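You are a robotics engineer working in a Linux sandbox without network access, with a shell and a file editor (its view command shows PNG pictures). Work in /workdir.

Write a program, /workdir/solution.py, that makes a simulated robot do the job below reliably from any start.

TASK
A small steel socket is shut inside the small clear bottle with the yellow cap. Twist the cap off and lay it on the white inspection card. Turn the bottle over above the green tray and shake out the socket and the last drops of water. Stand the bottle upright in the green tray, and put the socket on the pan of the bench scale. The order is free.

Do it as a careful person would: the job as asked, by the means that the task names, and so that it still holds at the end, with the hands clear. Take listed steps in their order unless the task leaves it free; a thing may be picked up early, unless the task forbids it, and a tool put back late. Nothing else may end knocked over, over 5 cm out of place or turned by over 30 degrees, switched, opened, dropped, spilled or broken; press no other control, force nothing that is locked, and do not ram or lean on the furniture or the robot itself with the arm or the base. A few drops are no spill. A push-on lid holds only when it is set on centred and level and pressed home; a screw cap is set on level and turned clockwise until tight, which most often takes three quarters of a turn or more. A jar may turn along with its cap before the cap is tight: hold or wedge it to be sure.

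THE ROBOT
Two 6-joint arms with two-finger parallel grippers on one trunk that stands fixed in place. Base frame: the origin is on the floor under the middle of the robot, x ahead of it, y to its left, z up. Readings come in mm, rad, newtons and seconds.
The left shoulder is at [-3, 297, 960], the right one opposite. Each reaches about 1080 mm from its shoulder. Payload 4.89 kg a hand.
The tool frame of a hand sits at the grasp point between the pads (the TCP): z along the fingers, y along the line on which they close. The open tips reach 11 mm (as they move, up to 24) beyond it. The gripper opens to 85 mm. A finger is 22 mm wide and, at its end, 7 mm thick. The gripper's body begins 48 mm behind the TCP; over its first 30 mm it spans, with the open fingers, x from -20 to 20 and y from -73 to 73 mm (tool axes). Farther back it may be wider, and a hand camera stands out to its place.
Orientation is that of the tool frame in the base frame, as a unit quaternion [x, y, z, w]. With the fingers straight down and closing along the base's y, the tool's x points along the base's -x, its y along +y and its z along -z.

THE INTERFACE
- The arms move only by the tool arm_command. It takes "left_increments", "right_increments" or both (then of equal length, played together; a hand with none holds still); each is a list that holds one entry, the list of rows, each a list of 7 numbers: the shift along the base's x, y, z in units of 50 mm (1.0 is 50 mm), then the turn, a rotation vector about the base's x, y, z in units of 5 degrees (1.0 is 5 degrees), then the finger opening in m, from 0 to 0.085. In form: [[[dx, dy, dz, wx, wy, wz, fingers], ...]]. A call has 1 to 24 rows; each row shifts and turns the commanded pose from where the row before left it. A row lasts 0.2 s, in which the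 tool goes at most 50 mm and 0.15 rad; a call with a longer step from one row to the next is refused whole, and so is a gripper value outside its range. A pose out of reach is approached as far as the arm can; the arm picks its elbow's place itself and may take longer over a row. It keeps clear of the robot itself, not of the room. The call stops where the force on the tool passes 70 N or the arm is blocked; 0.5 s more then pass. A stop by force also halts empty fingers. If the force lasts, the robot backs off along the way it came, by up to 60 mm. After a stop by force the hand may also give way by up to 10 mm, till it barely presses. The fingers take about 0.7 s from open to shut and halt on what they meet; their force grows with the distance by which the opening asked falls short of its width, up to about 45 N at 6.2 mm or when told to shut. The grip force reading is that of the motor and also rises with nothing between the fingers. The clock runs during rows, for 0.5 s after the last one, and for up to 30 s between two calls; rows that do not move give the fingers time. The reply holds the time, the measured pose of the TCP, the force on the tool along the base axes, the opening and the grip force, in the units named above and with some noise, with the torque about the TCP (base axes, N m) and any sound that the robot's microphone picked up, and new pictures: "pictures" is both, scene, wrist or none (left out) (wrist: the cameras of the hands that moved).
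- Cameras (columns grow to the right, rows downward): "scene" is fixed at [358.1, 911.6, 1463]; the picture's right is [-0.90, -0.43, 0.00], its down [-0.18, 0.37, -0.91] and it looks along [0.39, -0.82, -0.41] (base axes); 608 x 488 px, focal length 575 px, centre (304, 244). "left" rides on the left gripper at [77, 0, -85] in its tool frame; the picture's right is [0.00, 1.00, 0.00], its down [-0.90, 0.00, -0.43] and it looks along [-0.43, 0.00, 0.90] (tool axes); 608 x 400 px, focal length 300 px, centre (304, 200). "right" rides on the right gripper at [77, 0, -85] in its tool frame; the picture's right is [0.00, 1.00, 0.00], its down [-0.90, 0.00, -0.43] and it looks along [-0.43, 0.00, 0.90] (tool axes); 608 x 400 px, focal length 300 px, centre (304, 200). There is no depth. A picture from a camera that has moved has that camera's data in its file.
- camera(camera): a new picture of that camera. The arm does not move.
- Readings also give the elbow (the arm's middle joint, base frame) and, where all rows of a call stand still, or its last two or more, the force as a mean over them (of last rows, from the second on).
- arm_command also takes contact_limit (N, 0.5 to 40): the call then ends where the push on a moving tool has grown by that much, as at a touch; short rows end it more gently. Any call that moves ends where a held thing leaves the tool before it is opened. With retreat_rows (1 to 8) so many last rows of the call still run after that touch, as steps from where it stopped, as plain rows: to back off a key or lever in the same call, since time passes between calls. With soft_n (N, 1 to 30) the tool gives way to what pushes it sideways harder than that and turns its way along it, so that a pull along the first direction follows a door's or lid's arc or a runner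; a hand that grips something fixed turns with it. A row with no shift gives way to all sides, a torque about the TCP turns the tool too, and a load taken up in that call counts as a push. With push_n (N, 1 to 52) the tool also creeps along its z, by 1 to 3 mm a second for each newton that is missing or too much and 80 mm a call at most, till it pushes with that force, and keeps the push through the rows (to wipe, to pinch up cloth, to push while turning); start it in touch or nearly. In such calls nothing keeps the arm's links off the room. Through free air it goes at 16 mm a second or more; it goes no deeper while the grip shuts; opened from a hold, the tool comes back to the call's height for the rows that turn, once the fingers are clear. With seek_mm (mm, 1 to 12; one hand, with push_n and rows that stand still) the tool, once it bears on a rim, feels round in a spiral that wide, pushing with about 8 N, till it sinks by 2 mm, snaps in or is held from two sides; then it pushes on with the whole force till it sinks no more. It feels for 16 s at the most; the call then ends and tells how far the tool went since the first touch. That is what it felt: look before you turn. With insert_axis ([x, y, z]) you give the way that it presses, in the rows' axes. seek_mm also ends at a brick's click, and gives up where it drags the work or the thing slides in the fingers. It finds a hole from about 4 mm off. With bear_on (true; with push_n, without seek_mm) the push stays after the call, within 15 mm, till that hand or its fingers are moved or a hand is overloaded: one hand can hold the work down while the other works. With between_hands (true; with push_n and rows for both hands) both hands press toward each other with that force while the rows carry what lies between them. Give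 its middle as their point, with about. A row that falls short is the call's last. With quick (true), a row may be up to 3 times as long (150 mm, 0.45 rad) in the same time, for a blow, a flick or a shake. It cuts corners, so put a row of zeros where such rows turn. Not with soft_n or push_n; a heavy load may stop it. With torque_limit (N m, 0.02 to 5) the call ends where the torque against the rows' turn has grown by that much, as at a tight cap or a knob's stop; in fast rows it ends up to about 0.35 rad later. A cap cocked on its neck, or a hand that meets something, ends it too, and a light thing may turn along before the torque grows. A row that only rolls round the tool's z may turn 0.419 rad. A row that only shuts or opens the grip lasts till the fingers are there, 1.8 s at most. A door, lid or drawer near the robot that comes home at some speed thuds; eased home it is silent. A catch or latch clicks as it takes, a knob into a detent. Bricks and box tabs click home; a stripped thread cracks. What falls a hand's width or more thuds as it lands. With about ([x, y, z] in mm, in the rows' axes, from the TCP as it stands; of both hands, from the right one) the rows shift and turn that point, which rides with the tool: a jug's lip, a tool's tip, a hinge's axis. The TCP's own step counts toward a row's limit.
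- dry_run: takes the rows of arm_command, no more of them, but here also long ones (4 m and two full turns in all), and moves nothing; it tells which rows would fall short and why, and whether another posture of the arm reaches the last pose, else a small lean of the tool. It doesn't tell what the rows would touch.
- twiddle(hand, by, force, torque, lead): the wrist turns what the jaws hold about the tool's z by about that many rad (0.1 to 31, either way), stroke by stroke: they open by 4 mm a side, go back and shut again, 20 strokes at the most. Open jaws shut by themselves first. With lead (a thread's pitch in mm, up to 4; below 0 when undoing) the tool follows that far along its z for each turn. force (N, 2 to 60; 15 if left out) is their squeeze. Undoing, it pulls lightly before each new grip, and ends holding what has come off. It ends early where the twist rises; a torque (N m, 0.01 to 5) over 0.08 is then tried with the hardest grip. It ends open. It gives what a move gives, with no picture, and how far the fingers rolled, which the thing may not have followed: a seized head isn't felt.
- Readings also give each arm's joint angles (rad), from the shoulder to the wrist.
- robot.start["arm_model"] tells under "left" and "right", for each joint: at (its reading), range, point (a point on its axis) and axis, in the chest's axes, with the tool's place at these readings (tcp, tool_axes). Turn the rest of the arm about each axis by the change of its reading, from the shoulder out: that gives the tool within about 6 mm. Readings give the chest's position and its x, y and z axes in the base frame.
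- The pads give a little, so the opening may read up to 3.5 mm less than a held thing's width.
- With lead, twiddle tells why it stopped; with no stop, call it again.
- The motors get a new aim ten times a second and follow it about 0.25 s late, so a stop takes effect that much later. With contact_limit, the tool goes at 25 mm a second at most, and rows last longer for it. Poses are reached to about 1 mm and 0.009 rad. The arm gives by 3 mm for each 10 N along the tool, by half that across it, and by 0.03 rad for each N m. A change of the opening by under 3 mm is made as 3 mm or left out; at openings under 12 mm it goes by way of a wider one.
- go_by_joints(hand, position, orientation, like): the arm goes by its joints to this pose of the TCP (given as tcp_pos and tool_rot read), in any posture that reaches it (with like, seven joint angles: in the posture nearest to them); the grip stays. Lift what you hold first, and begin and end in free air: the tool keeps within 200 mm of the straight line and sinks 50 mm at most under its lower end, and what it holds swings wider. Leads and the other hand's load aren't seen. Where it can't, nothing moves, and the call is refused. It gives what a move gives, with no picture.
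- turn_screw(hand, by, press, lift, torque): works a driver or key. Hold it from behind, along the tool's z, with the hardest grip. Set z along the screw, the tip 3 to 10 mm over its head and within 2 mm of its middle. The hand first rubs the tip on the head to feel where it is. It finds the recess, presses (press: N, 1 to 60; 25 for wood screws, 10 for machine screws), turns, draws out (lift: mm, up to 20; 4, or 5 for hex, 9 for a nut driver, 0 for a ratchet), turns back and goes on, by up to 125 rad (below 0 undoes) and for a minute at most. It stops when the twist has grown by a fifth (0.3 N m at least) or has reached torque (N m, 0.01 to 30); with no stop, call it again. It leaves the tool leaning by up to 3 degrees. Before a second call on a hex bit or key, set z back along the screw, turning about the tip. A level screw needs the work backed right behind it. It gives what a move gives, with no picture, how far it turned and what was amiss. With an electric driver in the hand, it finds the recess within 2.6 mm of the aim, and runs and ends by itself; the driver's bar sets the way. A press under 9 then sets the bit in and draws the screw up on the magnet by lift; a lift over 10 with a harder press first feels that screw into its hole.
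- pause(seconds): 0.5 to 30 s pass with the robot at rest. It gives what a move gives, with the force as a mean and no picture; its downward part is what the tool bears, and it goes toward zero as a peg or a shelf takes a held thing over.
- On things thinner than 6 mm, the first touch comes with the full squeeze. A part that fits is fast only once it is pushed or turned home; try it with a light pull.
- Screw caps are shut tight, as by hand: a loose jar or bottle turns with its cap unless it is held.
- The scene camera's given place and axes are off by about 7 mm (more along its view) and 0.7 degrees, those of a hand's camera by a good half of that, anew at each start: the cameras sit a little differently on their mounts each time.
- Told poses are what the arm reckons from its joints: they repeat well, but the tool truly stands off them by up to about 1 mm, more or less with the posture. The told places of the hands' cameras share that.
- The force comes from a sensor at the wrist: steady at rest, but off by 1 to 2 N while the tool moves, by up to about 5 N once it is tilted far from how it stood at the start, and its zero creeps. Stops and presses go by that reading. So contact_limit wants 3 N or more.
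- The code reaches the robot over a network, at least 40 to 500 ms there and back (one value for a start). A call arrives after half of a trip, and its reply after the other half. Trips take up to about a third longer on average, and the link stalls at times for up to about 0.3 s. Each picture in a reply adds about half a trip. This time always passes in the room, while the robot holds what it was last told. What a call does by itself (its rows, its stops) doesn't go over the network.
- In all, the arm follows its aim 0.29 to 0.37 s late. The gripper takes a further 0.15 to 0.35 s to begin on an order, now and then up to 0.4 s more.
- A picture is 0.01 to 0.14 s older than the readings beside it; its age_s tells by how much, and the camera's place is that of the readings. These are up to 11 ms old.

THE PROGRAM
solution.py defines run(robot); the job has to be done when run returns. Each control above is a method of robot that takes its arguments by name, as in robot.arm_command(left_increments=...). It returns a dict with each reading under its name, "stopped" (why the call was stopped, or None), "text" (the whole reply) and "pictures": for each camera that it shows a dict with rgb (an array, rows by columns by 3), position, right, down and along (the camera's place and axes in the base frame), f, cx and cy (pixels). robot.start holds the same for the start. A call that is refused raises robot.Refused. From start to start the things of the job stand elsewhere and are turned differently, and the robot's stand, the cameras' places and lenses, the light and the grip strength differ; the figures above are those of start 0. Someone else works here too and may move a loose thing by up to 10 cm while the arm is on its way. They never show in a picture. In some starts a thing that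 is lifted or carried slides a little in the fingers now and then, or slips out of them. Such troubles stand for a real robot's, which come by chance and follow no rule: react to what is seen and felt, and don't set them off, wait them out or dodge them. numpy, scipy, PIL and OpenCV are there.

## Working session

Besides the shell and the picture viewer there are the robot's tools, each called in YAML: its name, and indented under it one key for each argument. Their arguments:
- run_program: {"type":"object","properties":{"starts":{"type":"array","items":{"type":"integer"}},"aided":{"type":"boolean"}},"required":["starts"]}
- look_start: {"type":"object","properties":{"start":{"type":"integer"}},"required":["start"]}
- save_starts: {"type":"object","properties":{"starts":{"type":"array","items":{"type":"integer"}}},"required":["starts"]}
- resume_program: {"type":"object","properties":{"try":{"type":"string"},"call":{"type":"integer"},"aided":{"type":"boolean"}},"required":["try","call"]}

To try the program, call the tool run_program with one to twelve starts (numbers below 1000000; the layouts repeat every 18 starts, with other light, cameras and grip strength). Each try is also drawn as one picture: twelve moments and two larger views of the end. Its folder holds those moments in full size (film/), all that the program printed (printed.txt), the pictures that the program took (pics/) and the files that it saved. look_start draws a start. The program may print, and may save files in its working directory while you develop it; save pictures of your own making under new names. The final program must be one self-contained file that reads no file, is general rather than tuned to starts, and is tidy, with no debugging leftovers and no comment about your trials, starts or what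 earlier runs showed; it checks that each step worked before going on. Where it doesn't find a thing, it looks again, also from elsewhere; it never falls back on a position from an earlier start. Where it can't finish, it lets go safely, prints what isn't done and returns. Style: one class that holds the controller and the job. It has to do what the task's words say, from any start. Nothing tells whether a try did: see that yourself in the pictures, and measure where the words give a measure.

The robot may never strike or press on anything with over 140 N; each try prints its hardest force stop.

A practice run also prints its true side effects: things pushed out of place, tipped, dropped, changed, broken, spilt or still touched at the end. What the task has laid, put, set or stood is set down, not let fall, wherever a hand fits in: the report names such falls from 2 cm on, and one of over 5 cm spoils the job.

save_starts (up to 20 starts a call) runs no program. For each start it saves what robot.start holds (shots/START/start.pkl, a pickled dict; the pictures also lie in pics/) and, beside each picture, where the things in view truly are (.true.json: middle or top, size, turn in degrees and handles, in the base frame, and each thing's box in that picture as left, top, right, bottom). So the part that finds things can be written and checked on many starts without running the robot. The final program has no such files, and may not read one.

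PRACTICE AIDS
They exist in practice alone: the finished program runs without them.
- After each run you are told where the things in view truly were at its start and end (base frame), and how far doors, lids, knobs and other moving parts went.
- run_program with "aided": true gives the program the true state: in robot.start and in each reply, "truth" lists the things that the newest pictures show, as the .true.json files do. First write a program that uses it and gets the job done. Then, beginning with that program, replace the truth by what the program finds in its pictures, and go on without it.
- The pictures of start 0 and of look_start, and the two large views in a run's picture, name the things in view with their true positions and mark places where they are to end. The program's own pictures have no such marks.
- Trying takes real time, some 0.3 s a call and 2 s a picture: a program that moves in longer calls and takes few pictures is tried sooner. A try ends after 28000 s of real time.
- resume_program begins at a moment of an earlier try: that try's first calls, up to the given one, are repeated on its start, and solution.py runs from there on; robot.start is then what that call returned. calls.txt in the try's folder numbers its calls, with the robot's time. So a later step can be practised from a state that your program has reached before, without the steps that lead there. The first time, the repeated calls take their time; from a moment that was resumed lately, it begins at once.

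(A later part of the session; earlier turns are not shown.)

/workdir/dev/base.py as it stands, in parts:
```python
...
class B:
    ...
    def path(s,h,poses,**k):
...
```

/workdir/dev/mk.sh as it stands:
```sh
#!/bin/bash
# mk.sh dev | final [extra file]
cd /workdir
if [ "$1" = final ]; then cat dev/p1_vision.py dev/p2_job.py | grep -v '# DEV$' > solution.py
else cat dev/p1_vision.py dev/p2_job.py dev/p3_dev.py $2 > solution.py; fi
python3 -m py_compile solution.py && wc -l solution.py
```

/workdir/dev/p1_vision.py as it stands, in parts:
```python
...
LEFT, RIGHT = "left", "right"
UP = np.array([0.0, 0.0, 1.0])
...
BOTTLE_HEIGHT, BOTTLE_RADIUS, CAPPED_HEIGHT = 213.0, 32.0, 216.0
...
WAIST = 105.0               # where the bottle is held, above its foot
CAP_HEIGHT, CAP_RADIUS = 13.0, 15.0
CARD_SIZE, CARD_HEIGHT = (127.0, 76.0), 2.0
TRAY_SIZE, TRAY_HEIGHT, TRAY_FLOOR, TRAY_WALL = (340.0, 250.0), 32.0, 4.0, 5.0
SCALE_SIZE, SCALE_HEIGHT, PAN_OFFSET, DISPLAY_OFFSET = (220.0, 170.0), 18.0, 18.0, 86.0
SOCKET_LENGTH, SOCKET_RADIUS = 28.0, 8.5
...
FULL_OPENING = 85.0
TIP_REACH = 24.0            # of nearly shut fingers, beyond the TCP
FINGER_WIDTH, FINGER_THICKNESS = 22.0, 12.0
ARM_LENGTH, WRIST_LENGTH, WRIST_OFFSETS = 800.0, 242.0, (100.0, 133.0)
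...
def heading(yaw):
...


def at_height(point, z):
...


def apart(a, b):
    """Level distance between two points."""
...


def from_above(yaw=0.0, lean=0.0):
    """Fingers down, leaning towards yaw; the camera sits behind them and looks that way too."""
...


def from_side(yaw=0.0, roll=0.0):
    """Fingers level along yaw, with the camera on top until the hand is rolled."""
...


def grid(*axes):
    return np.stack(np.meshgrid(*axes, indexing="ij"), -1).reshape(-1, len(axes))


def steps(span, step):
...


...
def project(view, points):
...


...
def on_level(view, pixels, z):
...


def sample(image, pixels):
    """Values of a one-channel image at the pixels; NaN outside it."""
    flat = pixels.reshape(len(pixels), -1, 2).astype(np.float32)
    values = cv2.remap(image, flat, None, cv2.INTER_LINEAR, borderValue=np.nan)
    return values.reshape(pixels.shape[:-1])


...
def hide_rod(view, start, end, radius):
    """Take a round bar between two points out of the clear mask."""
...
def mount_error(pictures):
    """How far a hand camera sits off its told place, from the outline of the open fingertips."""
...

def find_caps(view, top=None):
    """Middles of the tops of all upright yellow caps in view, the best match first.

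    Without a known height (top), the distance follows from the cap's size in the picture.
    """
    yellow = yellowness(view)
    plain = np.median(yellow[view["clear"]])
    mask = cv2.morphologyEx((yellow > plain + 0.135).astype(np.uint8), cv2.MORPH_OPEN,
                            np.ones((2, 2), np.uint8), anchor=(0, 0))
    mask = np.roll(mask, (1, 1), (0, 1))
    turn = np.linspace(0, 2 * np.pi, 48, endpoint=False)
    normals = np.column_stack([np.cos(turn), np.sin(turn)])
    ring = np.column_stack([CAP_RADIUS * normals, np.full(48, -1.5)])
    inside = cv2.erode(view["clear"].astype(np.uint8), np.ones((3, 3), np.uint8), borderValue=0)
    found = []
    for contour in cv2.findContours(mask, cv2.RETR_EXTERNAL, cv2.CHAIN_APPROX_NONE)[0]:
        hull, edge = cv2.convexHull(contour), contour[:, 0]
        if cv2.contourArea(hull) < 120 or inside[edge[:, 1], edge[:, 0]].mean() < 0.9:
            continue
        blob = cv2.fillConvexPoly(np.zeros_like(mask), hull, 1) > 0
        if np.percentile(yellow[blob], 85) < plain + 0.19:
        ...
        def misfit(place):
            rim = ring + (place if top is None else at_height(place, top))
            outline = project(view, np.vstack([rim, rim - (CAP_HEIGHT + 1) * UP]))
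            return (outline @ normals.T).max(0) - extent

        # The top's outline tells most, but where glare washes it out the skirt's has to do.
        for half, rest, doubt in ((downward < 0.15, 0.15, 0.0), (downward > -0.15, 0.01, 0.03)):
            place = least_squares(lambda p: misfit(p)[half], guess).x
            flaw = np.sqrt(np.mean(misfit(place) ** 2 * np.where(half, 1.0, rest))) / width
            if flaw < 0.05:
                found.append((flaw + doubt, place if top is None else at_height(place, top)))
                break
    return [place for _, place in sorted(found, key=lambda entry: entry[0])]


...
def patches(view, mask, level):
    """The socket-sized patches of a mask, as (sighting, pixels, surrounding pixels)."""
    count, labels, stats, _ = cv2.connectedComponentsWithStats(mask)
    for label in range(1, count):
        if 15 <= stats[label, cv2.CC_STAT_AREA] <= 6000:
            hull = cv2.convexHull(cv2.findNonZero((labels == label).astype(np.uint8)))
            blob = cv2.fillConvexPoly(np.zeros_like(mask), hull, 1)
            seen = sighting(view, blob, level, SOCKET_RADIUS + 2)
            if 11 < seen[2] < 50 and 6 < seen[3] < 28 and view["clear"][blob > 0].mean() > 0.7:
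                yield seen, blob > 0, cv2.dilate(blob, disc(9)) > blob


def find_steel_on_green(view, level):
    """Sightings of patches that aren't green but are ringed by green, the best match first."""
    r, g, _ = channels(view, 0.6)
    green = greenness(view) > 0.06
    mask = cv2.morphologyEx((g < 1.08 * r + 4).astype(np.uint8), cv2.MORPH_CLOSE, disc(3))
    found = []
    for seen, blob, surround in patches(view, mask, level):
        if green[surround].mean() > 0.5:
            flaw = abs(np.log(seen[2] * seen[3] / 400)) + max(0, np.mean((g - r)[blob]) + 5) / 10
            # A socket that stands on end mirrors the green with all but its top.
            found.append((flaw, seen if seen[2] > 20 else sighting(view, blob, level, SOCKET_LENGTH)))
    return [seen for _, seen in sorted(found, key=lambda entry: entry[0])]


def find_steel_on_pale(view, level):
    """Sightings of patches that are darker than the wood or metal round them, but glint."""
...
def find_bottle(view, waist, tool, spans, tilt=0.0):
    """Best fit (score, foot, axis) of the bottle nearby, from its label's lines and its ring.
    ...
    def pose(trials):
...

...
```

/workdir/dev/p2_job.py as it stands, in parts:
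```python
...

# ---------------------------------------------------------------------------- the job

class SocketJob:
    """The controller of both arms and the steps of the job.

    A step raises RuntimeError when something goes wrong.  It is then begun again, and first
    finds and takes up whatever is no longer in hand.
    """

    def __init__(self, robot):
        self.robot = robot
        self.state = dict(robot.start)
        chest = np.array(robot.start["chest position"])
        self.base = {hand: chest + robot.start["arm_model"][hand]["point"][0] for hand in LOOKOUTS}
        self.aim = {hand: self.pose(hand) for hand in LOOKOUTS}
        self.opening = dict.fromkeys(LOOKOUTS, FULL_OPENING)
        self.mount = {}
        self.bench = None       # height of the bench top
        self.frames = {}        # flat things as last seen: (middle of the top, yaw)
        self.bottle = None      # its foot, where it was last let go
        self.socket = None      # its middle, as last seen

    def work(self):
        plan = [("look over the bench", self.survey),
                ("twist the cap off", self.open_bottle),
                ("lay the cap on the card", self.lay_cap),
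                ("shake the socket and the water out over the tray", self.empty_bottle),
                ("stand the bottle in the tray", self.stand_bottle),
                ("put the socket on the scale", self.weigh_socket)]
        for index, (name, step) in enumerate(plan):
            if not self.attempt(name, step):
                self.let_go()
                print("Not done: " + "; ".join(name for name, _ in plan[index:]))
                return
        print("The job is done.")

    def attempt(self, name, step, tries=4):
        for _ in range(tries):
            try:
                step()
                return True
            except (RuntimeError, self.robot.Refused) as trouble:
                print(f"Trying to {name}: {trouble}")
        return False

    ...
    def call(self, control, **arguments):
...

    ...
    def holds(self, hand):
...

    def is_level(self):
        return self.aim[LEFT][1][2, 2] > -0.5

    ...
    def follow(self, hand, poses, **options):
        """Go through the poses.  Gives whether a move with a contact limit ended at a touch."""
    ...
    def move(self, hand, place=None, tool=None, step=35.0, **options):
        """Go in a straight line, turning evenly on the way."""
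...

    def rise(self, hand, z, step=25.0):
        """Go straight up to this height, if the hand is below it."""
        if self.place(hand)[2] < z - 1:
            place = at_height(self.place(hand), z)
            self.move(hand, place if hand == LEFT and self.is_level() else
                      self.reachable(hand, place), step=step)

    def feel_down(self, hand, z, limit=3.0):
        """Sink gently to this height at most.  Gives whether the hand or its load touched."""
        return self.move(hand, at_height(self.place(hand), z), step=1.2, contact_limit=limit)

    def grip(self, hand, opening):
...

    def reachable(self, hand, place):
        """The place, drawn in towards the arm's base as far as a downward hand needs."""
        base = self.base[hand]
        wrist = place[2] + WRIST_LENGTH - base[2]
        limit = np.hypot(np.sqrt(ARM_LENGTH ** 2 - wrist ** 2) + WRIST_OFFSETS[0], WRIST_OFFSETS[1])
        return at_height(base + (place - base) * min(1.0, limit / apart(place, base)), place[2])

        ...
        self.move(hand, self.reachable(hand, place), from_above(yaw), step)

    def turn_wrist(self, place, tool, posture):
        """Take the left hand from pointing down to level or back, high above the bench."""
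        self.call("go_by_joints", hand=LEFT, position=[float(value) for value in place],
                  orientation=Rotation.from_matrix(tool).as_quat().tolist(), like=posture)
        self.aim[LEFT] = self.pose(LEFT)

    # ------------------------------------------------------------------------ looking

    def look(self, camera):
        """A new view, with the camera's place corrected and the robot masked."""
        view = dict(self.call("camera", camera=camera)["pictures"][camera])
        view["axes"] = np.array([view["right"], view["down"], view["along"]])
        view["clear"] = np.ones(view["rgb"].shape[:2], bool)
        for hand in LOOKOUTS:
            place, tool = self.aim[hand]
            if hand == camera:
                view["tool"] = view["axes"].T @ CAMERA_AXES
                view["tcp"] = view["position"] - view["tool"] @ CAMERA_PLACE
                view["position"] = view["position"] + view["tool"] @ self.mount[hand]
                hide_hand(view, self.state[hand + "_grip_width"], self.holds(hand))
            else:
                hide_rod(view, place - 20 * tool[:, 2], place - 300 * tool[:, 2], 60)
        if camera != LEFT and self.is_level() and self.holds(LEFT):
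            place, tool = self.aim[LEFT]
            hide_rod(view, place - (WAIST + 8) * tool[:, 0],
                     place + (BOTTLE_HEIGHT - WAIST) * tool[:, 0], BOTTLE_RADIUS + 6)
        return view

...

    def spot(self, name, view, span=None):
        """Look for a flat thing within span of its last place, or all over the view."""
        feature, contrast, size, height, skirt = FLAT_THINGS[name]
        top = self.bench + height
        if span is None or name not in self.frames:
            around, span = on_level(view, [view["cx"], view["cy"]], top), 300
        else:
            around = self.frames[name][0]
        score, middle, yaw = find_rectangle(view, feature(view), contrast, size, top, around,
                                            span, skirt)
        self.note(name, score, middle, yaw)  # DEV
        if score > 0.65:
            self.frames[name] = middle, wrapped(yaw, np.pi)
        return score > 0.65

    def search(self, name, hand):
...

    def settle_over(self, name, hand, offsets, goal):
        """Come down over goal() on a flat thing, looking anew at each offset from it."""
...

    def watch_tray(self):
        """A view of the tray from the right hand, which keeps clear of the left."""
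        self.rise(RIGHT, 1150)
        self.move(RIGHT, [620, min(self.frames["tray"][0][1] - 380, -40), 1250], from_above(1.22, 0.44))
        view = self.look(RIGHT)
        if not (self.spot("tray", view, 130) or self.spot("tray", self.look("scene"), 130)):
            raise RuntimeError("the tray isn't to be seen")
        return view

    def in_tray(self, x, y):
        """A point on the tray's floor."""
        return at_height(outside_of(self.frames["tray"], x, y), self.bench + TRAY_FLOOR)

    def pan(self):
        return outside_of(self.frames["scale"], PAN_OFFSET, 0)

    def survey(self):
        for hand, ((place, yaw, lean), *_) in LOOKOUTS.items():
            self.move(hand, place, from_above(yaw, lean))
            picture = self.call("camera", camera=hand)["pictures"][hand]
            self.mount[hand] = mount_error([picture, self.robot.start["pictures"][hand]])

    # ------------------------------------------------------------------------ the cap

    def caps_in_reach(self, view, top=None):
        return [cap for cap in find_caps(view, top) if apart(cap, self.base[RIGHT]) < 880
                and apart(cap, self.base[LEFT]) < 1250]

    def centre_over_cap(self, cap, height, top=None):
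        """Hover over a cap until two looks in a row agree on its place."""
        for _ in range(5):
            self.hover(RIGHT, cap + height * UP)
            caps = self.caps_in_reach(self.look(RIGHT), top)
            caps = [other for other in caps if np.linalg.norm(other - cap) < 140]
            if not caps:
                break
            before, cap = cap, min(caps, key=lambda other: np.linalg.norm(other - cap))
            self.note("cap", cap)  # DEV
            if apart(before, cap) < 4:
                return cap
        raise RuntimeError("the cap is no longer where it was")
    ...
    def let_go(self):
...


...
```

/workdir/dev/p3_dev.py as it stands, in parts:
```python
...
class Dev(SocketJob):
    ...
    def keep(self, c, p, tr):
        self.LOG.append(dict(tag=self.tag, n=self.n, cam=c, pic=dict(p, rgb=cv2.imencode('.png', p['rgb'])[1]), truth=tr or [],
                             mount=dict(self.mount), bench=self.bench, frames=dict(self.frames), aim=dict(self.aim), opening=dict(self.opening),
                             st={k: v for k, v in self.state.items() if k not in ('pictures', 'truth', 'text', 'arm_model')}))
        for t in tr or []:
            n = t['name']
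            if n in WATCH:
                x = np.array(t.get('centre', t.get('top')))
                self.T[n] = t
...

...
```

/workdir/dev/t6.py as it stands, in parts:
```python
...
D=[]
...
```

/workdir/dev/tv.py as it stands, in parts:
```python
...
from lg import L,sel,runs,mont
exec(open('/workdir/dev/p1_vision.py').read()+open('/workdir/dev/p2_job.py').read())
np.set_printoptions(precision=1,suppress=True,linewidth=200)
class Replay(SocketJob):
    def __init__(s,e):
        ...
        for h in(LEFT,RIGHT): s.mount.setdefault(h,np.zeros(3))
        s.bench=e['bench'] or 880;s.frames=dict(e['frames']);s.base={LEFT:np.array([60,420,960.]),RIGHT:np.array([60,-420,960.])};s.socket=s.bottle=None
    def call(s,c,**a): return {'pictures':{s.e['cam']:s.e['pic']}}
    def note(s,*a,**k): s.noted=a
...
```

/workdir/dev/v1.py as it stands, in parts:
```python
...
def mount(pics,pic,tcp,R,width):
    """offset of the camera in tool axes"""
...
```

View /tmp/m.png

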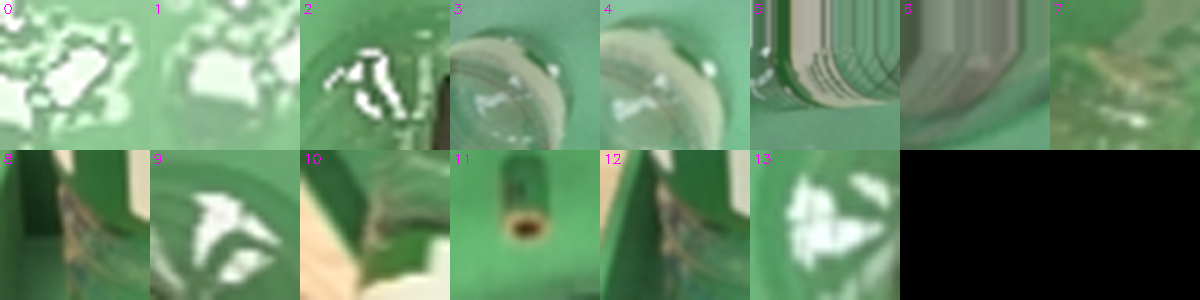

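```bash
cd /workdir/dev; python3 - <<'E'
s=open('p1_vision.py').read()
s=s.replace("if 11 < seen[2] < 50 and 6 < seen[3] < 28","if 12 < seen[2] < 50 and 8.5 < seen[3] < 28")
s=s.replace('''        if green[surround].mean() > 0.5:
            flaw = abs(np.log(seen[2] * seen[3] / 400)) + max(0, np.mean((g - r)[blob]) + 5) / 10
''','''        tint = np.mean((g - r)[blob])
        if green[surround].mean() > 0.5 and tint < 12:
            flaw = abs(np.log(seen[2] * seen[3] / 400)) + max(0, tint + 5) / 10
''')
s=s.replace("SCALE_SIZE, SCALE_HEIGHT, PAN_OFFSET, DISPLAY_OFFSET = (220.0, 170.0), 18.0, 18.0, 86.0","SCALE_SIZE, SCALE_HEIGHT = (220.0, 170.0), 18.0\nPAN_SIZE, PAN_OFFSET = (170.0, 170.0), 18.0     # the scale's top beyond its display")
s=s.replace('''def find_caps(view, top=None):
    """Middles of the tops of all upright yellow caps in view, the best match first.

    Without a known height (top), the distance follows from the cap's size in the picture.
    """''','''def find_caps(view):
    """Middles of the tops of all level yellow caps in view, the best match first.

    The distance follows from the cap's size in the picture.
    """''')
s=s.replace('''            rim = ring + (place if top is None else at_height(place, top))
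            outline = project(view, np.vstack([rim, rim - (CAP_HEIGHT + 1) * UP]))
''','''            outline = project(view, place + np.vstack([rim, rim - (CAP_HEIGHT + 1) * UP]))
''').replace("    ring = np.column_stack([CAP_RADIUS * normals","    rim = np.column_stack([CAP_RADIUS * normals")
s=s.replace("found.append((flaw + doubt, place if top is None else at_height(place, top)))","found.append((flaw + doubt, place))")
s=s.replace('''def sample(image, pixels):''','''def along_sight(view, point, z):
    """The point moved along the camera's line of sight to this height."""
    return on_level(view, project(view, point), z)


def sample(image, pixels):''')
s=s.replace('''def grid(*axes):''','''def bearing(vector):
    return np.arctan2(vector[1], vector[0])


def wrapped(angle, period=2 * np.pi):
    return (angle + period / 2) % period - period / 2


def in_frame(frame, points):
    """Level coordinates of points in the frame (middle, yaw) of a thing."""
    middle, yaw = frame
    return (np.asarray(points) - middle) @ np.column_stack([heading(yaw), heading(yaw + np.pi / 2)])


def from_frame(frame, coordinates):
    """The points with these level coordinates in the frame (middle, yaw) of a thing."""
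    middle, yaw = frame
    return middle + np.asarray(coordinates) @ np.array([heading(yaw), heading(yaw + np.pi / 2)])


def covers(frame, size, points, margin=0.0):
    """Whether a rectangle of this size, grown by the margin, covers each of the points."""
    return (np.abs(in_frame(frame, points)) < np.array(size) / 2 + margin).all(-1)


def grid(*axes):''')
open('p1_vision.py','w').write(s)

o=open('p2_old.py').read()
def part(a,b): return o[o.index(a):o.index(b)]
head='''

# ---------------------------------------------------------------------------- the job

# What marks the flat things: feature, its least step, size, height and visible skirt.
FLAT_THINGS = {"card": (paleness, 0.10, CARD_SIZE, CARD_HEIGHT, 0.0),
               "scale": (paleness, 0.10, SCALE_SIZE, SCALE_HEIGHT, 0.0),
               "tray": (greenness, 0.12, TRAY_SIZE, TRAY_HEIGHT, TRAY_HEIGHT)}

# Places and leans from which each hand's camera takes in its half of the bench.
LOOKOUTS = {LEFT: [([600, 300, 1250], 0.1), ([560, 100, 1260], 0.2), ([560, 480, 1260], 0.2)],
            RIGHT: [([600, -340, 1280], 0.26), ([560, -150, 1280], 0.2), ([560, -520, 1280], 0.2)]}

# The left arm's joints with the hand pointing down, and with it level.
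DOWNWARD_POSTURE = [0.0, 0.1, 0.0, 1.2, 1.3, 1.57, 0.0]
LEVEL_POSTURE = [0.5, 0.3, 0.0, 1.5, 0.3, -1.3, 0.0]
LEVEL_REACH = 1020.0        # of the level left hand, from its arm's base
LOWEST_LEVEL_HAND = 58.0    # above the tray's floor, when pitched to clear the rim
OVERHEAD = 270.0            # above the bench, where a downward hand clears the bottle
CAP_GRIP = 12.0             # the TCP above the top of a gripped cap

# In the tray's frame.  The arm passes over the fourth corner, so the bottle isn't stood there.
POURING_SPOT = (-45, -30)
STANDING_SPOTS = ((110, 65), (110, -65), (-110, -65))


class SocketJob:
    """The controller of both arms and the steps of the job.

    A step raises RuntimeError when something goes wrong.  It is then begun again, and first
    finds and takes up whatever is no longer in hand.
    """

    def __init__(self, robot):
        self.robot = robot
        self.state = dict(robot.start)
        chest = np.array(robot.start["chest position"])
        self.base = {hand: chest + robot.start["arm_model"][hand]["point"][0] for hand in LOOKOUTS}
        self.aim = {hand: self.pose(hand) for hand in LOOKOUTS}
        self.opening = dict.fromkeys(LOOKOUTS, FULL_OPENING)
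        self.mount = {}         # how far each hand's camera sits off its told place
        self.bench = None       # height of the bench top
        self.frames = {}        # flat things as last seen: (middle of the top, yaw)
        self.unscrewed = False
        self.hold = WAIST       # how far above its foot the left hand has the bottle
        self.bottle = None      # its foot, while it stands in the tray
        self.socket = None      # where it was seen in the tray

    def work(self):
        plan = [("look over the bench", self.survey),
                ("twist the cap off", self.open_bottle),
                ("lay the cap on the card", self.lay_cap),
                ("shake the socket and the water out over the tray", self.empty_bottle),
                ("stand the bottle in the tray", self.stand_bottle),
                ("put the socket on the scale", self.weigh_socket),
                ("see that all is still in its place", self.confirm)]
        for index, (name, step) in enumerate(plan):
            if not self.attempt(name, step):
                for hand in (RIGHT, LEFT):
                    self.attempt(f"let go with the {hand} hand", lambda: self.let_go(hand), 2)
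                print("Not done: " + "; ".join(name for name, _ in plan[index:]))
                return
        print("The job is done.")

'''
body=part("    def attempt(","    def rise(")+'''    def rise(self, hand, z, step=25.0):
        """Go straight up to this height, if the hand is below it."""
        place, tool = self.aim[hand]
        if place[2] < z - 1:
            place = at_height(place, z)
            self.move(hand, place if self.is_level(hand) else self.reachable(hand, place, tool),
                      step=step)

'''+part("    def feel_down(","    def reachable(")+'''    def reachable(self, hand, place, tool):
        """The place, drawn in towards the arm's base as far as a hand from above needs."""
        wrist = place - WRIST_LENGTH * tool[:, 2] - self.base[hand]
        limit = np.hypot(np.sqrt(ARM_LENGTH ** 2 - wrist[2] ** 2) + WRIST_OFFSETS[0],
                         WRIST_OFFSETS[1])
        return place - at_height(wrist, 0) * max(0.0, 1 - limit / np.hypot(*wrist[:2]))

    def hover(self, hand, place, tool=from_above(), step=35.0):
        self.move(hand, self.reachable(hand, np.asarray(place, float), tool), tool, step)

'''+part("    def turn_wrist(","    # ------------------------------------------------------------------------ looking")+'''    def let_go(self, hand):
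        """Set down what the hand holds where it is, and draw the hand clear."""
        if not self.is_level(hand):
            if self.holds(hand):
                self.feel_down(hand, self.bench + TIP_REACH)
            self.grip(hand, FULL_OPENING)
            self.rise(hand, 1200)
        elif self.holds(hand):
            if self.aim[hand][1][2, 0] < 0.98:
                self.carry_bottle(self.in_tray(POURING_SPOT))
            self.feel_down(hand, self.bench + LOWEST_LEVEL_HAND + 25, limit=4)
            self.release_bottle()

'''+part("    # ------------------------------------------------------------------------ looking","        if camera != LEFT and self.is_level()")+'''        if self.bottle is not None:
            hide_rod(view, self.bottle, self.bottle + BOTTLE_HEIGHT * UP, BOTTLE_RADIUS + 2)
        elif camera != LEFT and self.is_level(LEFT) and self.holds(LEFT):
            place, tool = self.aim[LEFT]
            hide_rod(view, place - (self.hold + 8) * tool[:, 0],
                     place + (BOTTLE_HEIGHT - self.hold) * tool[:, 0], BOTTLE_RADIUS + 6)
        return view

    def lookouts(self, hand, places=()):
        """Views from above each of the places, and then of the hand's half of the bench."""
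        poses = [(at_height(place, self.bench + OVERHEAD), 0.0) for place in places]
        for place, lean in poses + LOOKOUTS[hand]:
            self.rise(hand, 1150)
            self.hover(hand, place, from_above(0, lean))
            yield self.look(hand)

'''+part("    def spot(","    def watch_tray(")+'''    def watch_tray(self):
        """A view of the tray from the right hand, which keeps clear of the left."""
        self.rise(RIGHT, 1150)
        for x in (620, 700, 540):
            self.move(RIGHT, [x, min(self.frames["tray"][0][1] - 380, -40), 1250],
                      from_above(1.22, 0.44))
            view = self.look(RIGHT)
            if self.spot("tray", view, 130):
                if "scale" not in self.frames:
                    self.spot("scale", view)
                return view
        raise RuntimeError("the tray isn't to be seen")

    def in_tray(self, coordinates):
        """A point on the tray's floor."""
        return at_height(from_frame(self.frames["tray"], coordinates), self.bench + TRAY_FLOOR)

    def pan(self):
        """The frame of the scale's pan."""
        return from_frame(self.frames["scale"], (PAN_OFFSET, 0)), self.frames["scale"][1]

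    def ground(self, points, walls=False):
        """Height of what lies under each point; on request with the tray's walls and a margin."""
        heights = np.zeros(np.shape(points)[:-1])
        for name, (_, _, size, height, _) in FLAT_THINGS.items():
            if name in self.frames:
                heights = np.where(covers(self.frames[name], size, points, 2 * walls), height, heights)
        floor = covers(self.frames["tray"], TRAY_SIZE, points, -(TRAY_WALL + 2) * walls)
        return self.bench + np.where(floor, TRAY_FLOOR, heights)

    def survey(self):
        for hand, ((place, lean), *_) in LOOKOUTS.items():
            self.hover(hand, place, from_above(0, lean))
            picture = self.call("camera", camera=hand)["pictures"][hand]
            self.mount[hand] = mount_error([picture, self.robot.start["pictures"][hand]])

    # ------------------------------------------------------------------------ small things

    def tips_pose(self, hand, place, yaw):
        """Place, tool and lean of fingertips just clear of a point, leaning only to reach it."""
        above = place + 80 * UP
        short = above - self.reachable(hand, above, from_above())
        lean = np.linalg.norm(short) / (WRIST_LENGTH + 50) / max(np.cos(yaw - bearing(short)), 0.01)
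        return place + (3 + FINGER_WIDTH / 2 * np.sin(lean)) * UP, from_above(yaw, lean), lean

    def plan_grip(self, hand, place, yaw, length, width):
        """The best (fingertips' place, tool, opening) to pinch a small thing.

        Where the fingers have no room, it is a pose to set them shut on top of the thing.
        """
        options = []
        for skew, gap, shift in grid(np.radians(np.arange(-180, 180, 15)), [10, 6, 4], steps(8, 4)):
            turn = wrapped(yaw + skew)
            opening = length * abs(np.sin(skew)) + width * abs(np.cos(skew)) + 2 * gap
            frame = place + shift * heading(turn), turn
            swept = from_frame(frame, grid([-1, 0, 1], np.linspace(-1, 1, 13))
                               * [FINGER_WIDTH / 2, opening / 2 + FINGER_THICKNESS])
            body = from_frame(frame, [(-70, 0), (0, -35), (0, 35)])
            spare = 30 if self.bottle is None else min(
                apart(part, self.bottle) - BOTTLE_RADIUS - 40 for part in body)
            if abs(turn) < 2.4 and spare > 0 and self.ground(swept, True).max() < place[2] + 3:
                tips, tool, lean = self.tips_pose(hand, frame[0], turn)
                cost = (6 * abs(np.sin(2 * skew)) + 3 * abs(np.sin(skew)) + 0.3 * (10 - gap)
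                        + 0.2 * abs(shift) + 0.3 * abs(turn) + 0.05 * max(0, 30 - spare) + 10 * lean)
                if lean < 0.45:
                    options.append((cost, tips, tool, opening))
        if options:
            return min(options, key=lambda option: option[0])[1:]
        tray = self.frames["tray"]
        if not covers(tray, TRAY_SIZE, place):
            raise RuntimeError("there's no room for the fingers")
        room = np.array(TRAY_SIZE) / 2 - TRAY_WALL - [FINGER_WIDTH / 2 + 3, FINGER_THICKNESS]
        place = self.in_tray(np.clip(in_frame(tray, place), -room, room))
        return (*self.tips_pose(hand, place + 6 * UP, tray[1])[:2], 0)

    def pick_up(self, hand, seen, find):
        """Come down over a small thing, looking anew at each height.  Gives whether it is held."""
        self.rise(hand, self.bench + OVERHEAD)
        for height in (OVERHEAD, 120, 70, 70, 70):
            tips, tool, opening = self.plan_grip(hand, *seen)
            place = tips - height * tool[:, 2]
            if height == 70 and np.linalg.norm(place - self.place(hand)) < 4:
                break
            self.hover(hand, place, tool)
            near = [other for other in find(self.look(hand)) if apart(other[0], seen[0]) < 40]
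            if not near:
                return False
            seen = near[0]
            self.note("seen", *seen)  # DEV
        self.grip(hand, opening)
        self.move(hand, tips - (TIP_REACH + TRAY_HEIGHT) * tool[:, 2], tool)
        place = tips - TIP_REACH * tool[:, 2]
        touched = self.move(hand, place, step=1.2, contact_limit=3)
        self.note("tips", self.place(hand) - place, opening, tool[2, 2], look=hand)  # DEV
        if opening == 0:
            inward = self.in_tray((0, 0)) - seen[0]
            along = heading(seen[1]) * np.sign(heading(seen[1]) @ inward)
            self.move(hand, self.place(hand) + 25 * along + 8 * heading(bearing(inward)), step=3)
        elif np.linalg.norm(self.place(hand) - place) < 4:
            self.move(hand, self.place(hand) + 2 * touched * UP)
            if 10 < self.grip(hand, 0) < 35:
                return True
            self.grip(hand, opening)
        self.move(hand, self.place(hand) - 50 * tool[:, 2])
        self.grip(hand, 56)
        return False

    def fetch(self, hand, name, find, places):
        """Look for a small thing from one place after another, and lift it clear of the tray."""
        self.grip(hand, 56)
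        if not any(self.pick_up(hand, seen, find)
                   for view in self.lookouts(hand, places) for seen in find(view)):
            raise RuntimeError(f"the {name} isn't to be had")
        self.rise(hand, self.bench + TRAY_HEIGHT + TIP_REACH + 20, step=12)

    # ------------------------------------------------------------------------ the cap

    def caps_in_reach(self, view):
        return [cap for cap in find_caps(view) if apart(cap, self.base[RIGHT]) < 950
                and apart(cap, self.base[LEFT]) < 1250]

    def loose_caps(self, view):
        """Sightings of a cap that lies on the bench or on a flat thing."""
        found = []
        for cap in self.caps_in_reach(view):
            level = self.ground(along_sight(view, cap, self.bench + CAP_HEIGHT))
            if abs(cap[2] - level) < 70:
                place = at_height(along_sight(view, cap, level + CAP_HEIGHT), level)
                found.append((place, 0.0, 2 * CAP_RADIUS, 2 * CAP_RADIUS))
        return found

    def centre_over_cap(self, cap, height, top=None):
        """Hover over a cap until two looks in a row agree on its place."""
        for _ in range(5):
            self.hover(RIGHT, cap + height * UP)
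            view = self.look(RIGHT)
            caps = [other if top is None else along_sight(view, other, top)
                    for other in self.caps_in_reach(view) if np.linalg.norm(other - cap) < 140]
            if not caps:
                break
            before, cap = cap, min(caps, key=lambda other: np.linalg.norm(other - cap))
            self.note("cap", cap)  # DEV
            if apart(before, cap) < 4:
                return cap
        raise RuntimeError("the cap is no longer where it was")

    def grip_bottle_cap(self, cap):
        """Feel how high the cap on the bottle is, and shut the right hand on it."""
        cap = self.centre_over_cap(cap, 90)
        self.grip(RIGHT, 0)
        self.move(RIGHT, cap + (TIP_REACH + 14) * UP, step=15)
        if not self.feel_down(RIGHT, cap[2] + TIP_REACH - 14):
            raise RuntimeError("the fingers missed the cap")
        top = self.place(RIGHT)[2] - TIP_REACH
        self.rise(RIGHT, top + 42)
        self.grip(RIGHT, 56)
        cap = self.centre_over_cap(at_height(cap, top), 42, top)
        self.move(RIGHT, cap + 30 * UP)
        blocked = self.move(RIGHT, cap + CAP_GRIP * UP, step=4, contact_limit=4)
        if blocked or not 27 < self.grip(RIGHT, 0) < 35:
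            self.grip(RIGHT, 56)
            raise RuntimeError("the fingers didn't get round the cap")
        if not self.holds(LEFT):
            self.bench = top - CAPPED_HEIGHT
            self.note("bench", self.bench)  # DEV

    def grip_bottle(self, waist):
        """Shut the level left hand round the bottle, coming from its arm's base."""
        yaw = bearing(waist - self.base[LEFT])
        self.grip(LEFT, FULL_OPENING)
        if not self.is_level(LEFT):
            self.turn_wrist([600, 50, 1220], from_side(yaw), LEVEL_POSTURE)
        self.move(LEFT, waist - 200 * heading(yaw) + 60 * UP, from_side(yaw))
        self.move(LEFT, waist - 70 * heading(yaw))
        self.move(LEFT, waist - 3 * heading(yaw), step=15)
        if not 52 < self.grip(LEFT, 0) < 68:
            self.grip(LEFT, FULL_OPENING)
            self.move(LEFT, waist - 120 * heading(yaw), step=20)
            raise RuntimeError("the fingers didn't get round the bottle")

    def unscrew(self):
        for _ in range(4):
            reply = self.call("twiddle", hand=RIGHT, by=-8, force=40, torque=2, lead=-3)
            self.aim[RIGHT] = self.pose(RIGHT)
            if "come off" in (reply["stopped"] or ""):
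                self.unscrewed = True
                if not self.move(RIGHT, self.place(RIGHT) + 15 * UP, step=5, contact_limit=8):
                    return
        self.grip(RIGHT, 56)
        raise RuntimeError("the cap doesn't come off")

    def open_bottle(self):
        if not self.holds(RIGHT):
            self.grip(RIGHT, FULL_OPENING)
            if self.unscrewed:
                # The cap has slipped out.  Unless it is back on the neck, the bottle is open.
                view = next(self.lookouts(RIGHT, [self.place(LEFT)], OVERHEAD + 60))
                caps = [cap for cap in find_caps(view) if cap[2] > self.bench + 2 * WAIST - 25]
                if not caps:
                    return
            else:
                caps = next(filter(None, map(self.caps_in_reach, self.lookouts(RIGHT))), None)
                if not caps:
                    raise RuntimeError("the bottle isn't to be seen")
            self.grip_bottle_cap(caps[0])
        if "tray" not in self.frames:
            self.search("tray", LEFT)
        if not self.holds(LEFT):
            away = self.place(RIGHT) - self.base[LEFT]
            excess = np.hypot(*away[:2]) - LEVEL_REACH
            if excess > 15:
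                self.move(RIGHT, self.place(RIGHT) + 8 * UP, step=5)
                self.move(RIGHT, self.place(RIGHT) - excess * heading(bearing(away)), step=10)
            self.grip_bottle(self.place(RIGHT) - (CAP_GRIP + CAPPED_HEIGHT - WAIST) * UP)
        self.unscrew()
        self.hover(RIGHT, at_height(self.place(RIGHT), self.bench + BOTTLE_HEIGHT + 95), step=25)

    def cap_is_on_card(self):
        self.hover(RIGHT, self.frames["card"][0] + 170 * UP)
        view = self.look(RIGHT)
        return self.spot("card", view, 130) and any(
            covers(self.frames["card"], (50, 50), cap[0]) for cap in self.loose_caps(view))

    def lay_cap(self):
        if self.holds(LEFT):
            self.carry_bottle(self.in_tray(POURING_SPOT))
        if not self.holds(RIGHT):
            below = self.place(RIGHT)
            self.watch_tray()
            self.fetch(RIGHT, "cap", self.loose_caps, [below])
        if "card" not in self.frames:
            self.spot("card", self.look(RIGHT))
        self.settle_over("card", RIGHT, (200 * UP, 90 * UP), lambda: self.frames["card"][0])
        card = self.frames["card"][0]
        self.move(RIGHT, card + (CAP_HEIGHT + CAP_GRIP + 16) * UP, step=20)
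        self.feel_down(RIGHT, card[2] + TIP_REACH - 6)
        self.grip(RIGHT, 56)
        if not self.cap_is_on_card():
            raise RuntimeError("the cap isn't on the card")

    # ------------------------------------------------------------------------ the bottle

    def see_hold(self):
        """See how far the bottle has slid in the left hand."""
        view = self.look(LEFT)
        place, tool = view["tcp"], view["tool"]
        score, foot, axis = find_bottle(view, place - 5 * tool[:, 2], tool, (72, 0, 12), 0.24)
        self.hold = (place - foot) @ axis
        self.note("hold", self.hold, score, np.degrees(axis @ tool[:, 2]))  # DEV

    def bottle_pose(self, x, y, yaw, roll):
        """The left hand's pose with the bottle rolled and its mouth over (x, y), clear of the rim."""
        tool = from_side(yaw, -roll)
        to_foot, to_mouth = max(self.hold, WAIST), BOTTLE_HEIGHT - min(self.hold, WAIST)
        height = max(122, to_foot * np.cos(roll) + BOTTLE_RADIUS * np.sin(roll) + 42,
                     -to_mouth * np.cos(roll) + CAP_RADIUS * np.sin(roll) + 38)
        place = np.array([x, y, 0]) - (BOTTLE_HEIGHT - WAIST) * tool[:, 0]
        return at_height(place, self.bench + TRAY_FLOOR + height), tool

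    def carry_bottle(self, spot, roll=0.0):
        """Bring the bottle's mouth over a spot in short legs, lifting it wherever it has slid."""
        place, tool = self.aim[LEFT]
        start = np.r_[(place + (BOTTLE_HEIGHT - WAIST) * tool[:, 0])[:2], bearing(tool[:, 2]),
                      bearing(tool[2])]
        goal = np.r_[spot[:2], np.clip(self.frames["tray"][1], -0.3, 0.3), roll]
        legs = round(np.linalg.norm((goal - start) / [45, 45, 0.3, 0.3]) + 0.4)
        for station in np.linspace(start, goal, legs + 1):
            for _ in range(3):
                touched = self.move(LEFT, *self.bottle_pose(*station), step=12, contact_limit=4)
                self.see_hold()
                self.rise(LEFT, self.bottle_pose(*station)[0][2] - 6, step=12)
                if not touched:
                    break
            else:
                raise RuntimeError("something is in the bottle's way")

    def carry_over_tray(self, coordinates):
        """Bring the upright bottle over a point of the tray.  Gives whether the socket shows."""
        if not self.holds(LEFT):
            raise RuntimeError("the bottle isn't in hand")
        for _ in range(4):
            spot = self.in_tray(coordinates)
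            self.carry_bottle(spot)
            view = self.watch_tray()
            if apart(spot, self.in_tray(coordinates)) < 12:
                sockets = self.sockets_in_tray(view)
                if sockets:
                    self.socket = sockets[0][0]
                return bool(sockets)
        raise RuntimeError("the tray doesn't keep still")

    def empty_bottle(self):
        for _ in range(3):
            self.carry_over_tray(POURING_SPOT)
            for stroke in (40, 100, 100):
                self.carry_bottle(self.in_tray(POURING_SPOT), 3.0)
                place, tool = self.aim[LEFT]
                self.follow(LEFT, [(place + stroke * UP, tool), (place, tool)] * 4, quick=True)
                self.follow(LEFT, [(place, tool)] * 8)
            if self.carry_over_tray(POURING_SPOT) or self.carry_over_tray(STANDING_SPOTS[0]):
                return

    def release_bottle(self):
        yaw = bearing(self.aim[LEFT][1][:, 2])
        self.grip(LEFT, FULL_OPENING)
        self.rise(LEFT, self.bench + WAIST, step=12)
        self.move(LEFT, self.place(LEFT) - 90 * heading(yaw), from_side(yaw), step=20)

    def bottle_stands(self, near):
        """Whether the left camera shows the bottle upright in the tray near this point."""
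        view = self.look(LEFT)
        score, foot, _ = find_bottle(view, near + WAIST * UP,
                                     from_side(bearing(near - view["position"])), (0, 45, 45))
        self.note("standing", score, foot)  # DEV
        stands = score > 0.48 and covers(self.frames["tray"], TRAY_SIZE, foot, -BOTTLE_RADIUS)
        self.bottle = foot if stands else None
        return stands

    def stand_bottle(self):
        socket = self.in_tray(POURING_SPOT) if self.socket is None else self.socket
        corner = max(STANDING_SPOTS, key=lambda other: apart(self.in_tray(other), socket))
        if self.carry_over_tray(corner) and apart(self.socket, self.in_tray(corner)) < 110:
            raise RuntimeError("the socket lies where the bottle was to stand")
        spot = self.in_tray(corner)
        place, tool = self.aim[LEFT]
        # A hand that has the bottle near its foot is pitched to keep the wrist off the rim.
        pitch = np.clip((92 - self.hold) / 200, 0, 0.1)
        tool = tool @ Rotation.from_rotvec([0, -pitch, 0]).as_matrix()
        lowest = spot[2] + max(self.hold - 20, LOWEST_LEVEL_HAND)
        touched = (self.move(LEFT, at_height(place, lowest + 32), tool, step=10, contact_limit=4)
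                   or self.feel_down(LEFT, lowest, limit=4))
        self.see_hold()
        self.note("stood", self.place(LEFT) - spot, touched)  # DEV
        if self.place(LEFT)[2] - spot[2] > self.hold + 12 and (touched or self.hold > WAIST / 2):
            raise RuntimeError("the bottle's foot isn't on the tray's floor")
        self.release_bottle()
        if not self.bottle_stands(spot):
            raise RuntimeError("the bottle doesn't stand")

    # ------------------------------------------------------------------------ the socket

    def sockets_in_tray(self, view):
        return [seen for seen in find_steel_on_green(view, self.bench + TRAY_FLOOR)
                if covers(self.frames["tray"], TRAY_SIZE, seen[0], 5)]

    def sockets_on_pan(self, view):
        return [seen for seen in find_steel_on_pale(view, self.bench + SCALE_HEIGHT)
                if covers(self.pan(), PAN_SIZE, seen[0])]

    def sockets(self, view):
        """Sightings of the socket in the tray, on the pan and on the bench round about them."""
        between = (self.in_tray((0, 0)) + self.pan()[0]) / 2
        on_bench = [seen for seen in find_steel_on_pale(view, self.bench)
                    if self.ground(seen[0]) < self.bench + 1 and apart(seen[0], between) < 280]
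        return [(place, yaw, SOCKET_LENGTH if length > 20 else 2 * SOCKET_RADIUS, 2 * SOCKET_RADIUS)
                for place, yaw, length, _ in
                self.sockets_in_tray(view) + self.sockets_on_pan(view) + on_bench]

    def carry_round_bottle(self, goal):
        """Take the downward left hand over a place at its present height, clear of the bottle."""
        start = self.place(LEFT)
        way = start, bearing(goal - start)
        ahead, aside = in_frame(way, self.bottle)
        if 0 < ahead < apart(start, goal) and abs(aside) < 150:
            self.hover(LEFT, from_frame(way, (ahead, aside - np.copysign(150, aside))),
                       self.aim[LEFT][1], step=25)
        self.hover(LEFT, at_height(goal, start[2]), step=25)

    def socket_is_on_pan(self, height):
        self.hover(LEFT, self.pan()[0] + [-40, 0, height])
        view = self.look(LEFT)
        return self.spot("scale", view, 130) and any(
            covers(self.pan(), PAN_SIZE, seen[0], -15) for seen in self.sockets_on_pan(view))

    def weigh_socket(self):
        self.rise(RIGHT, 1150)
        self.hover(RIGHT, LOOKOUTS[RIGHT][0][0])
        if self.is_level(LEFT):
            self.move(LEFT, [min(560, self.place(LEFT)[0]), self.place(LEFT)[1], 1250])
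            self.turn_wrist([560, 300, 1270], from_above(), DOWNWARD_POSTURE)
        if "scale" not in self.frames:
            self.search("scale", LEFT)
        if not self.holds(LEFT):
            first = self.place(LEFT) if self.socket is None else self.socket
            places = [first] + [self.in_tray(spot) for spot in grid([-80, 80], [-70, 70])]
            self.socket = None
            self.fetch(LEFT, "socket", self.sockets, places + [self.pan()[0]])
        self.carry_round_bottle(self.pan()[0])
        self.settle_over("scale", LEFT, [[-40, 0, 125]], lambda: self.pan()[0])
        pan = self.pan()[0]
        self.move(LEFT, pan + (TIP_REACH + 18) * UP, step=20)
        self.feel_down(LEFT, pan[2] + TIP_REACH - 5)
        self.note("on pan", self.place(LEFT) - pan)  # DEV
        self.grip(LEFT, self.state["left_grip_width"] + 20)
        self.rise(LEFT, pan[2] + 70)
        if not self.socket_is_on_pan(150):
            raise RuntimeError("the socket isn't on the pan")

    def confirm(self):
        """Look at all three things once more, and put right what no longer holds."""
        if not self.socket_is_on_pan(OVERHEAD):
            self.weigh_socket()
        self.grip(LEFT, FULL_OPENING)
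        self.rise(LEFT, self.bench + OVERHEAD + 30)
        self.hover(LEFT, self.bottle + [-30, 0, OVERHEAD + 30])
        if not self.bottle_stands(self.bottle):
            self.stand_bottle()
        if not self.cap_is_on_card():
            self.lay_cap()
        self.rise(RIGHT, self.bench + OVERHEAD)


def run(robot):
    SocketJob(robot).work()
'''
body=body.replace('''    def is_level(self):
        return self.aim[LEFT][1][2, 2] > -0.5''','''    def is_level(self, hand):
        return self.aim[hand][1][2, 2] > -0.5''')
body=body.replace("def lookouts(self, hand, places=()):","def lookouts(self, hand, places=(), height=OVERHEAD):").replace("at_height(place, self.bench + OVERHEAD), 0.0)","at_height(place, self.bench + height), 0.0)")
open('p2_job.py','w').write(head+body)
s=open('p3_dev.py').read()
s=s.replace("st={k: v","hold=self.hold, bottle=self.bottle, socket=self.socket, st={k: v")
open('p3_dev.py','w').write(s)
s=open('tv.py').read()
s=s.replace("s.socket=s.bottle=None","s.socket=e.get('socket');s.bottle=e.get('bottle');s.hold=e.get('hold',105)")
open('tv.py','w').write(s)
E
./mk.sh dev; python3 -m pyflakes ../solution.py 2>/dev/null | head; cat > /tmp/a.py <<'E'
import sys;sys.path.insert(0,'/workdir/dev')
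from t6 import *
E=[]
for e,v,lid,q in D:
    if np.linalg.norm(v['position']-lid)<170 and e['tag']!='cap1108':
        c=find_caps(v)
        if c: E.append(along_sight(v,c[0],lid[2]+6.5)-lid)
E=np.array(E);print(len(E),E.mean(0),E.std(0),abs(E[:,:2]).max(0))
j=Replay(D[-1][0]);j.frames={'tray':(np.array([820,300,912.]),.1),'scale':(np.array([720,40,898.]),0.)}
j.bottle=j.in_tray((-110,-65))
for c,y in(((0,60),.3),((155,20),1.67),((150,111),.1),((120,111),.1)):
    t=time.time();tips,tool,o=j.plan_grip(LEFT,j.in_tray(c),y,28,17);print(in_frame(j.frames['tray'],tips),tips[2],tool[:,2].round(2).tolist(),bearing(-tool[:,0]),o,time.time()-t)
for h,p in[(h,p) for h in LOOKOUTS for p in LOOKOUTS[h]]: print(j.reachable(h,np.array(p[0],float),from_above(0,p[1]))-p[0])
E
python3 /tmp/a.py
```

```text
1094 solution.py
26 [-0.   0.2  6.5] [0.7 0.5 0. ] [1.5 1.3]
[-0. 60.] 887.0 [0.0, 0.0, -1.0] 0.2999999999999998 37.0 0.10753965377807617
[151.  20.] 888.5595749161693 [0.14, 0.01, -0.99] 0.09920367320510336 48.0 0.07421088218688965
[150. 108.] 894.0945740661653 [0.1, 0.01, -1.0] 0.1 0 0.08262085914611816
[120. 107.] 887.0 [0.0, 0.0, -1.0] -1.4707963267948965 48.0 0.08361220359802246
[0. 0. 0.]
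[0. 0. 0.]
[0. 0. 0.]
[0. 0. 0.]
[0. 0. 0.]
[0. 0. 0.]
```

```bash
cd /workdir/dev; python3 - <<'E'
s=open('p2_job.py').read()
s=s.replace('''        stands = score > 0.48 and covers(self.frames["tray"], TRAY_SIZE, foot, -BOTTLE_RADIUS)
        self.bottle = foot if stands else None
        return stands
''','''        self.bottle = foot if score > 0.48 else near
        return score > 0.48 and covers(self.frames["tray"], TRAY_SIZE, foot, -BOTTLE_RADIUS)
''')
open('p2_job.py','w').write(s)
E
cat > sum.py <<'E'
import sys,glob,re
import numpy as np
for d in sorted(glob.glob(f'/workdir/runs/{sys.argv[1]}*'),key=lambda d:int(d.split('start')[-1])):
    t=open(d+'/log.txt').read().split('\n')
    f=lambda k:[l.split(k)[1].strip() for l in t if k in l]
    first=lambda k:' '.join(x.split()[0] for x in f(k))
    odd=[l[:170] for l in t if re.match(r'\d',l) and re.search(r'\] \S',l.split(' F ')[-1]) and ('as was asked' not in l or 'carry_bottle' in l) and 'come off' not in l]
    H=np.array([[float(y) for y in x.split()] for x in f('note hold')]).reshape(-1,3)
    hs=[];
    for h in H[:,0]:
        if not hs or abs(h-hs[-1])>5: hs.append(round(h))
    print(d.split('/')[-1],'bench',first('note bench'),'hold',hs,'minsc',H[:,1].min() if len(H) else '','stood',f('note stood'),'standing',first('note standing'),'tips',f('note tips'),'pan',f('note on pan'))
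    print('     scale',first('note scale'),'card',first('note card'),'tray',first('note tray'))
    for l in odd: print('    ',l)
E
./mk.sh dev
```

```text
1093 solution.py
```

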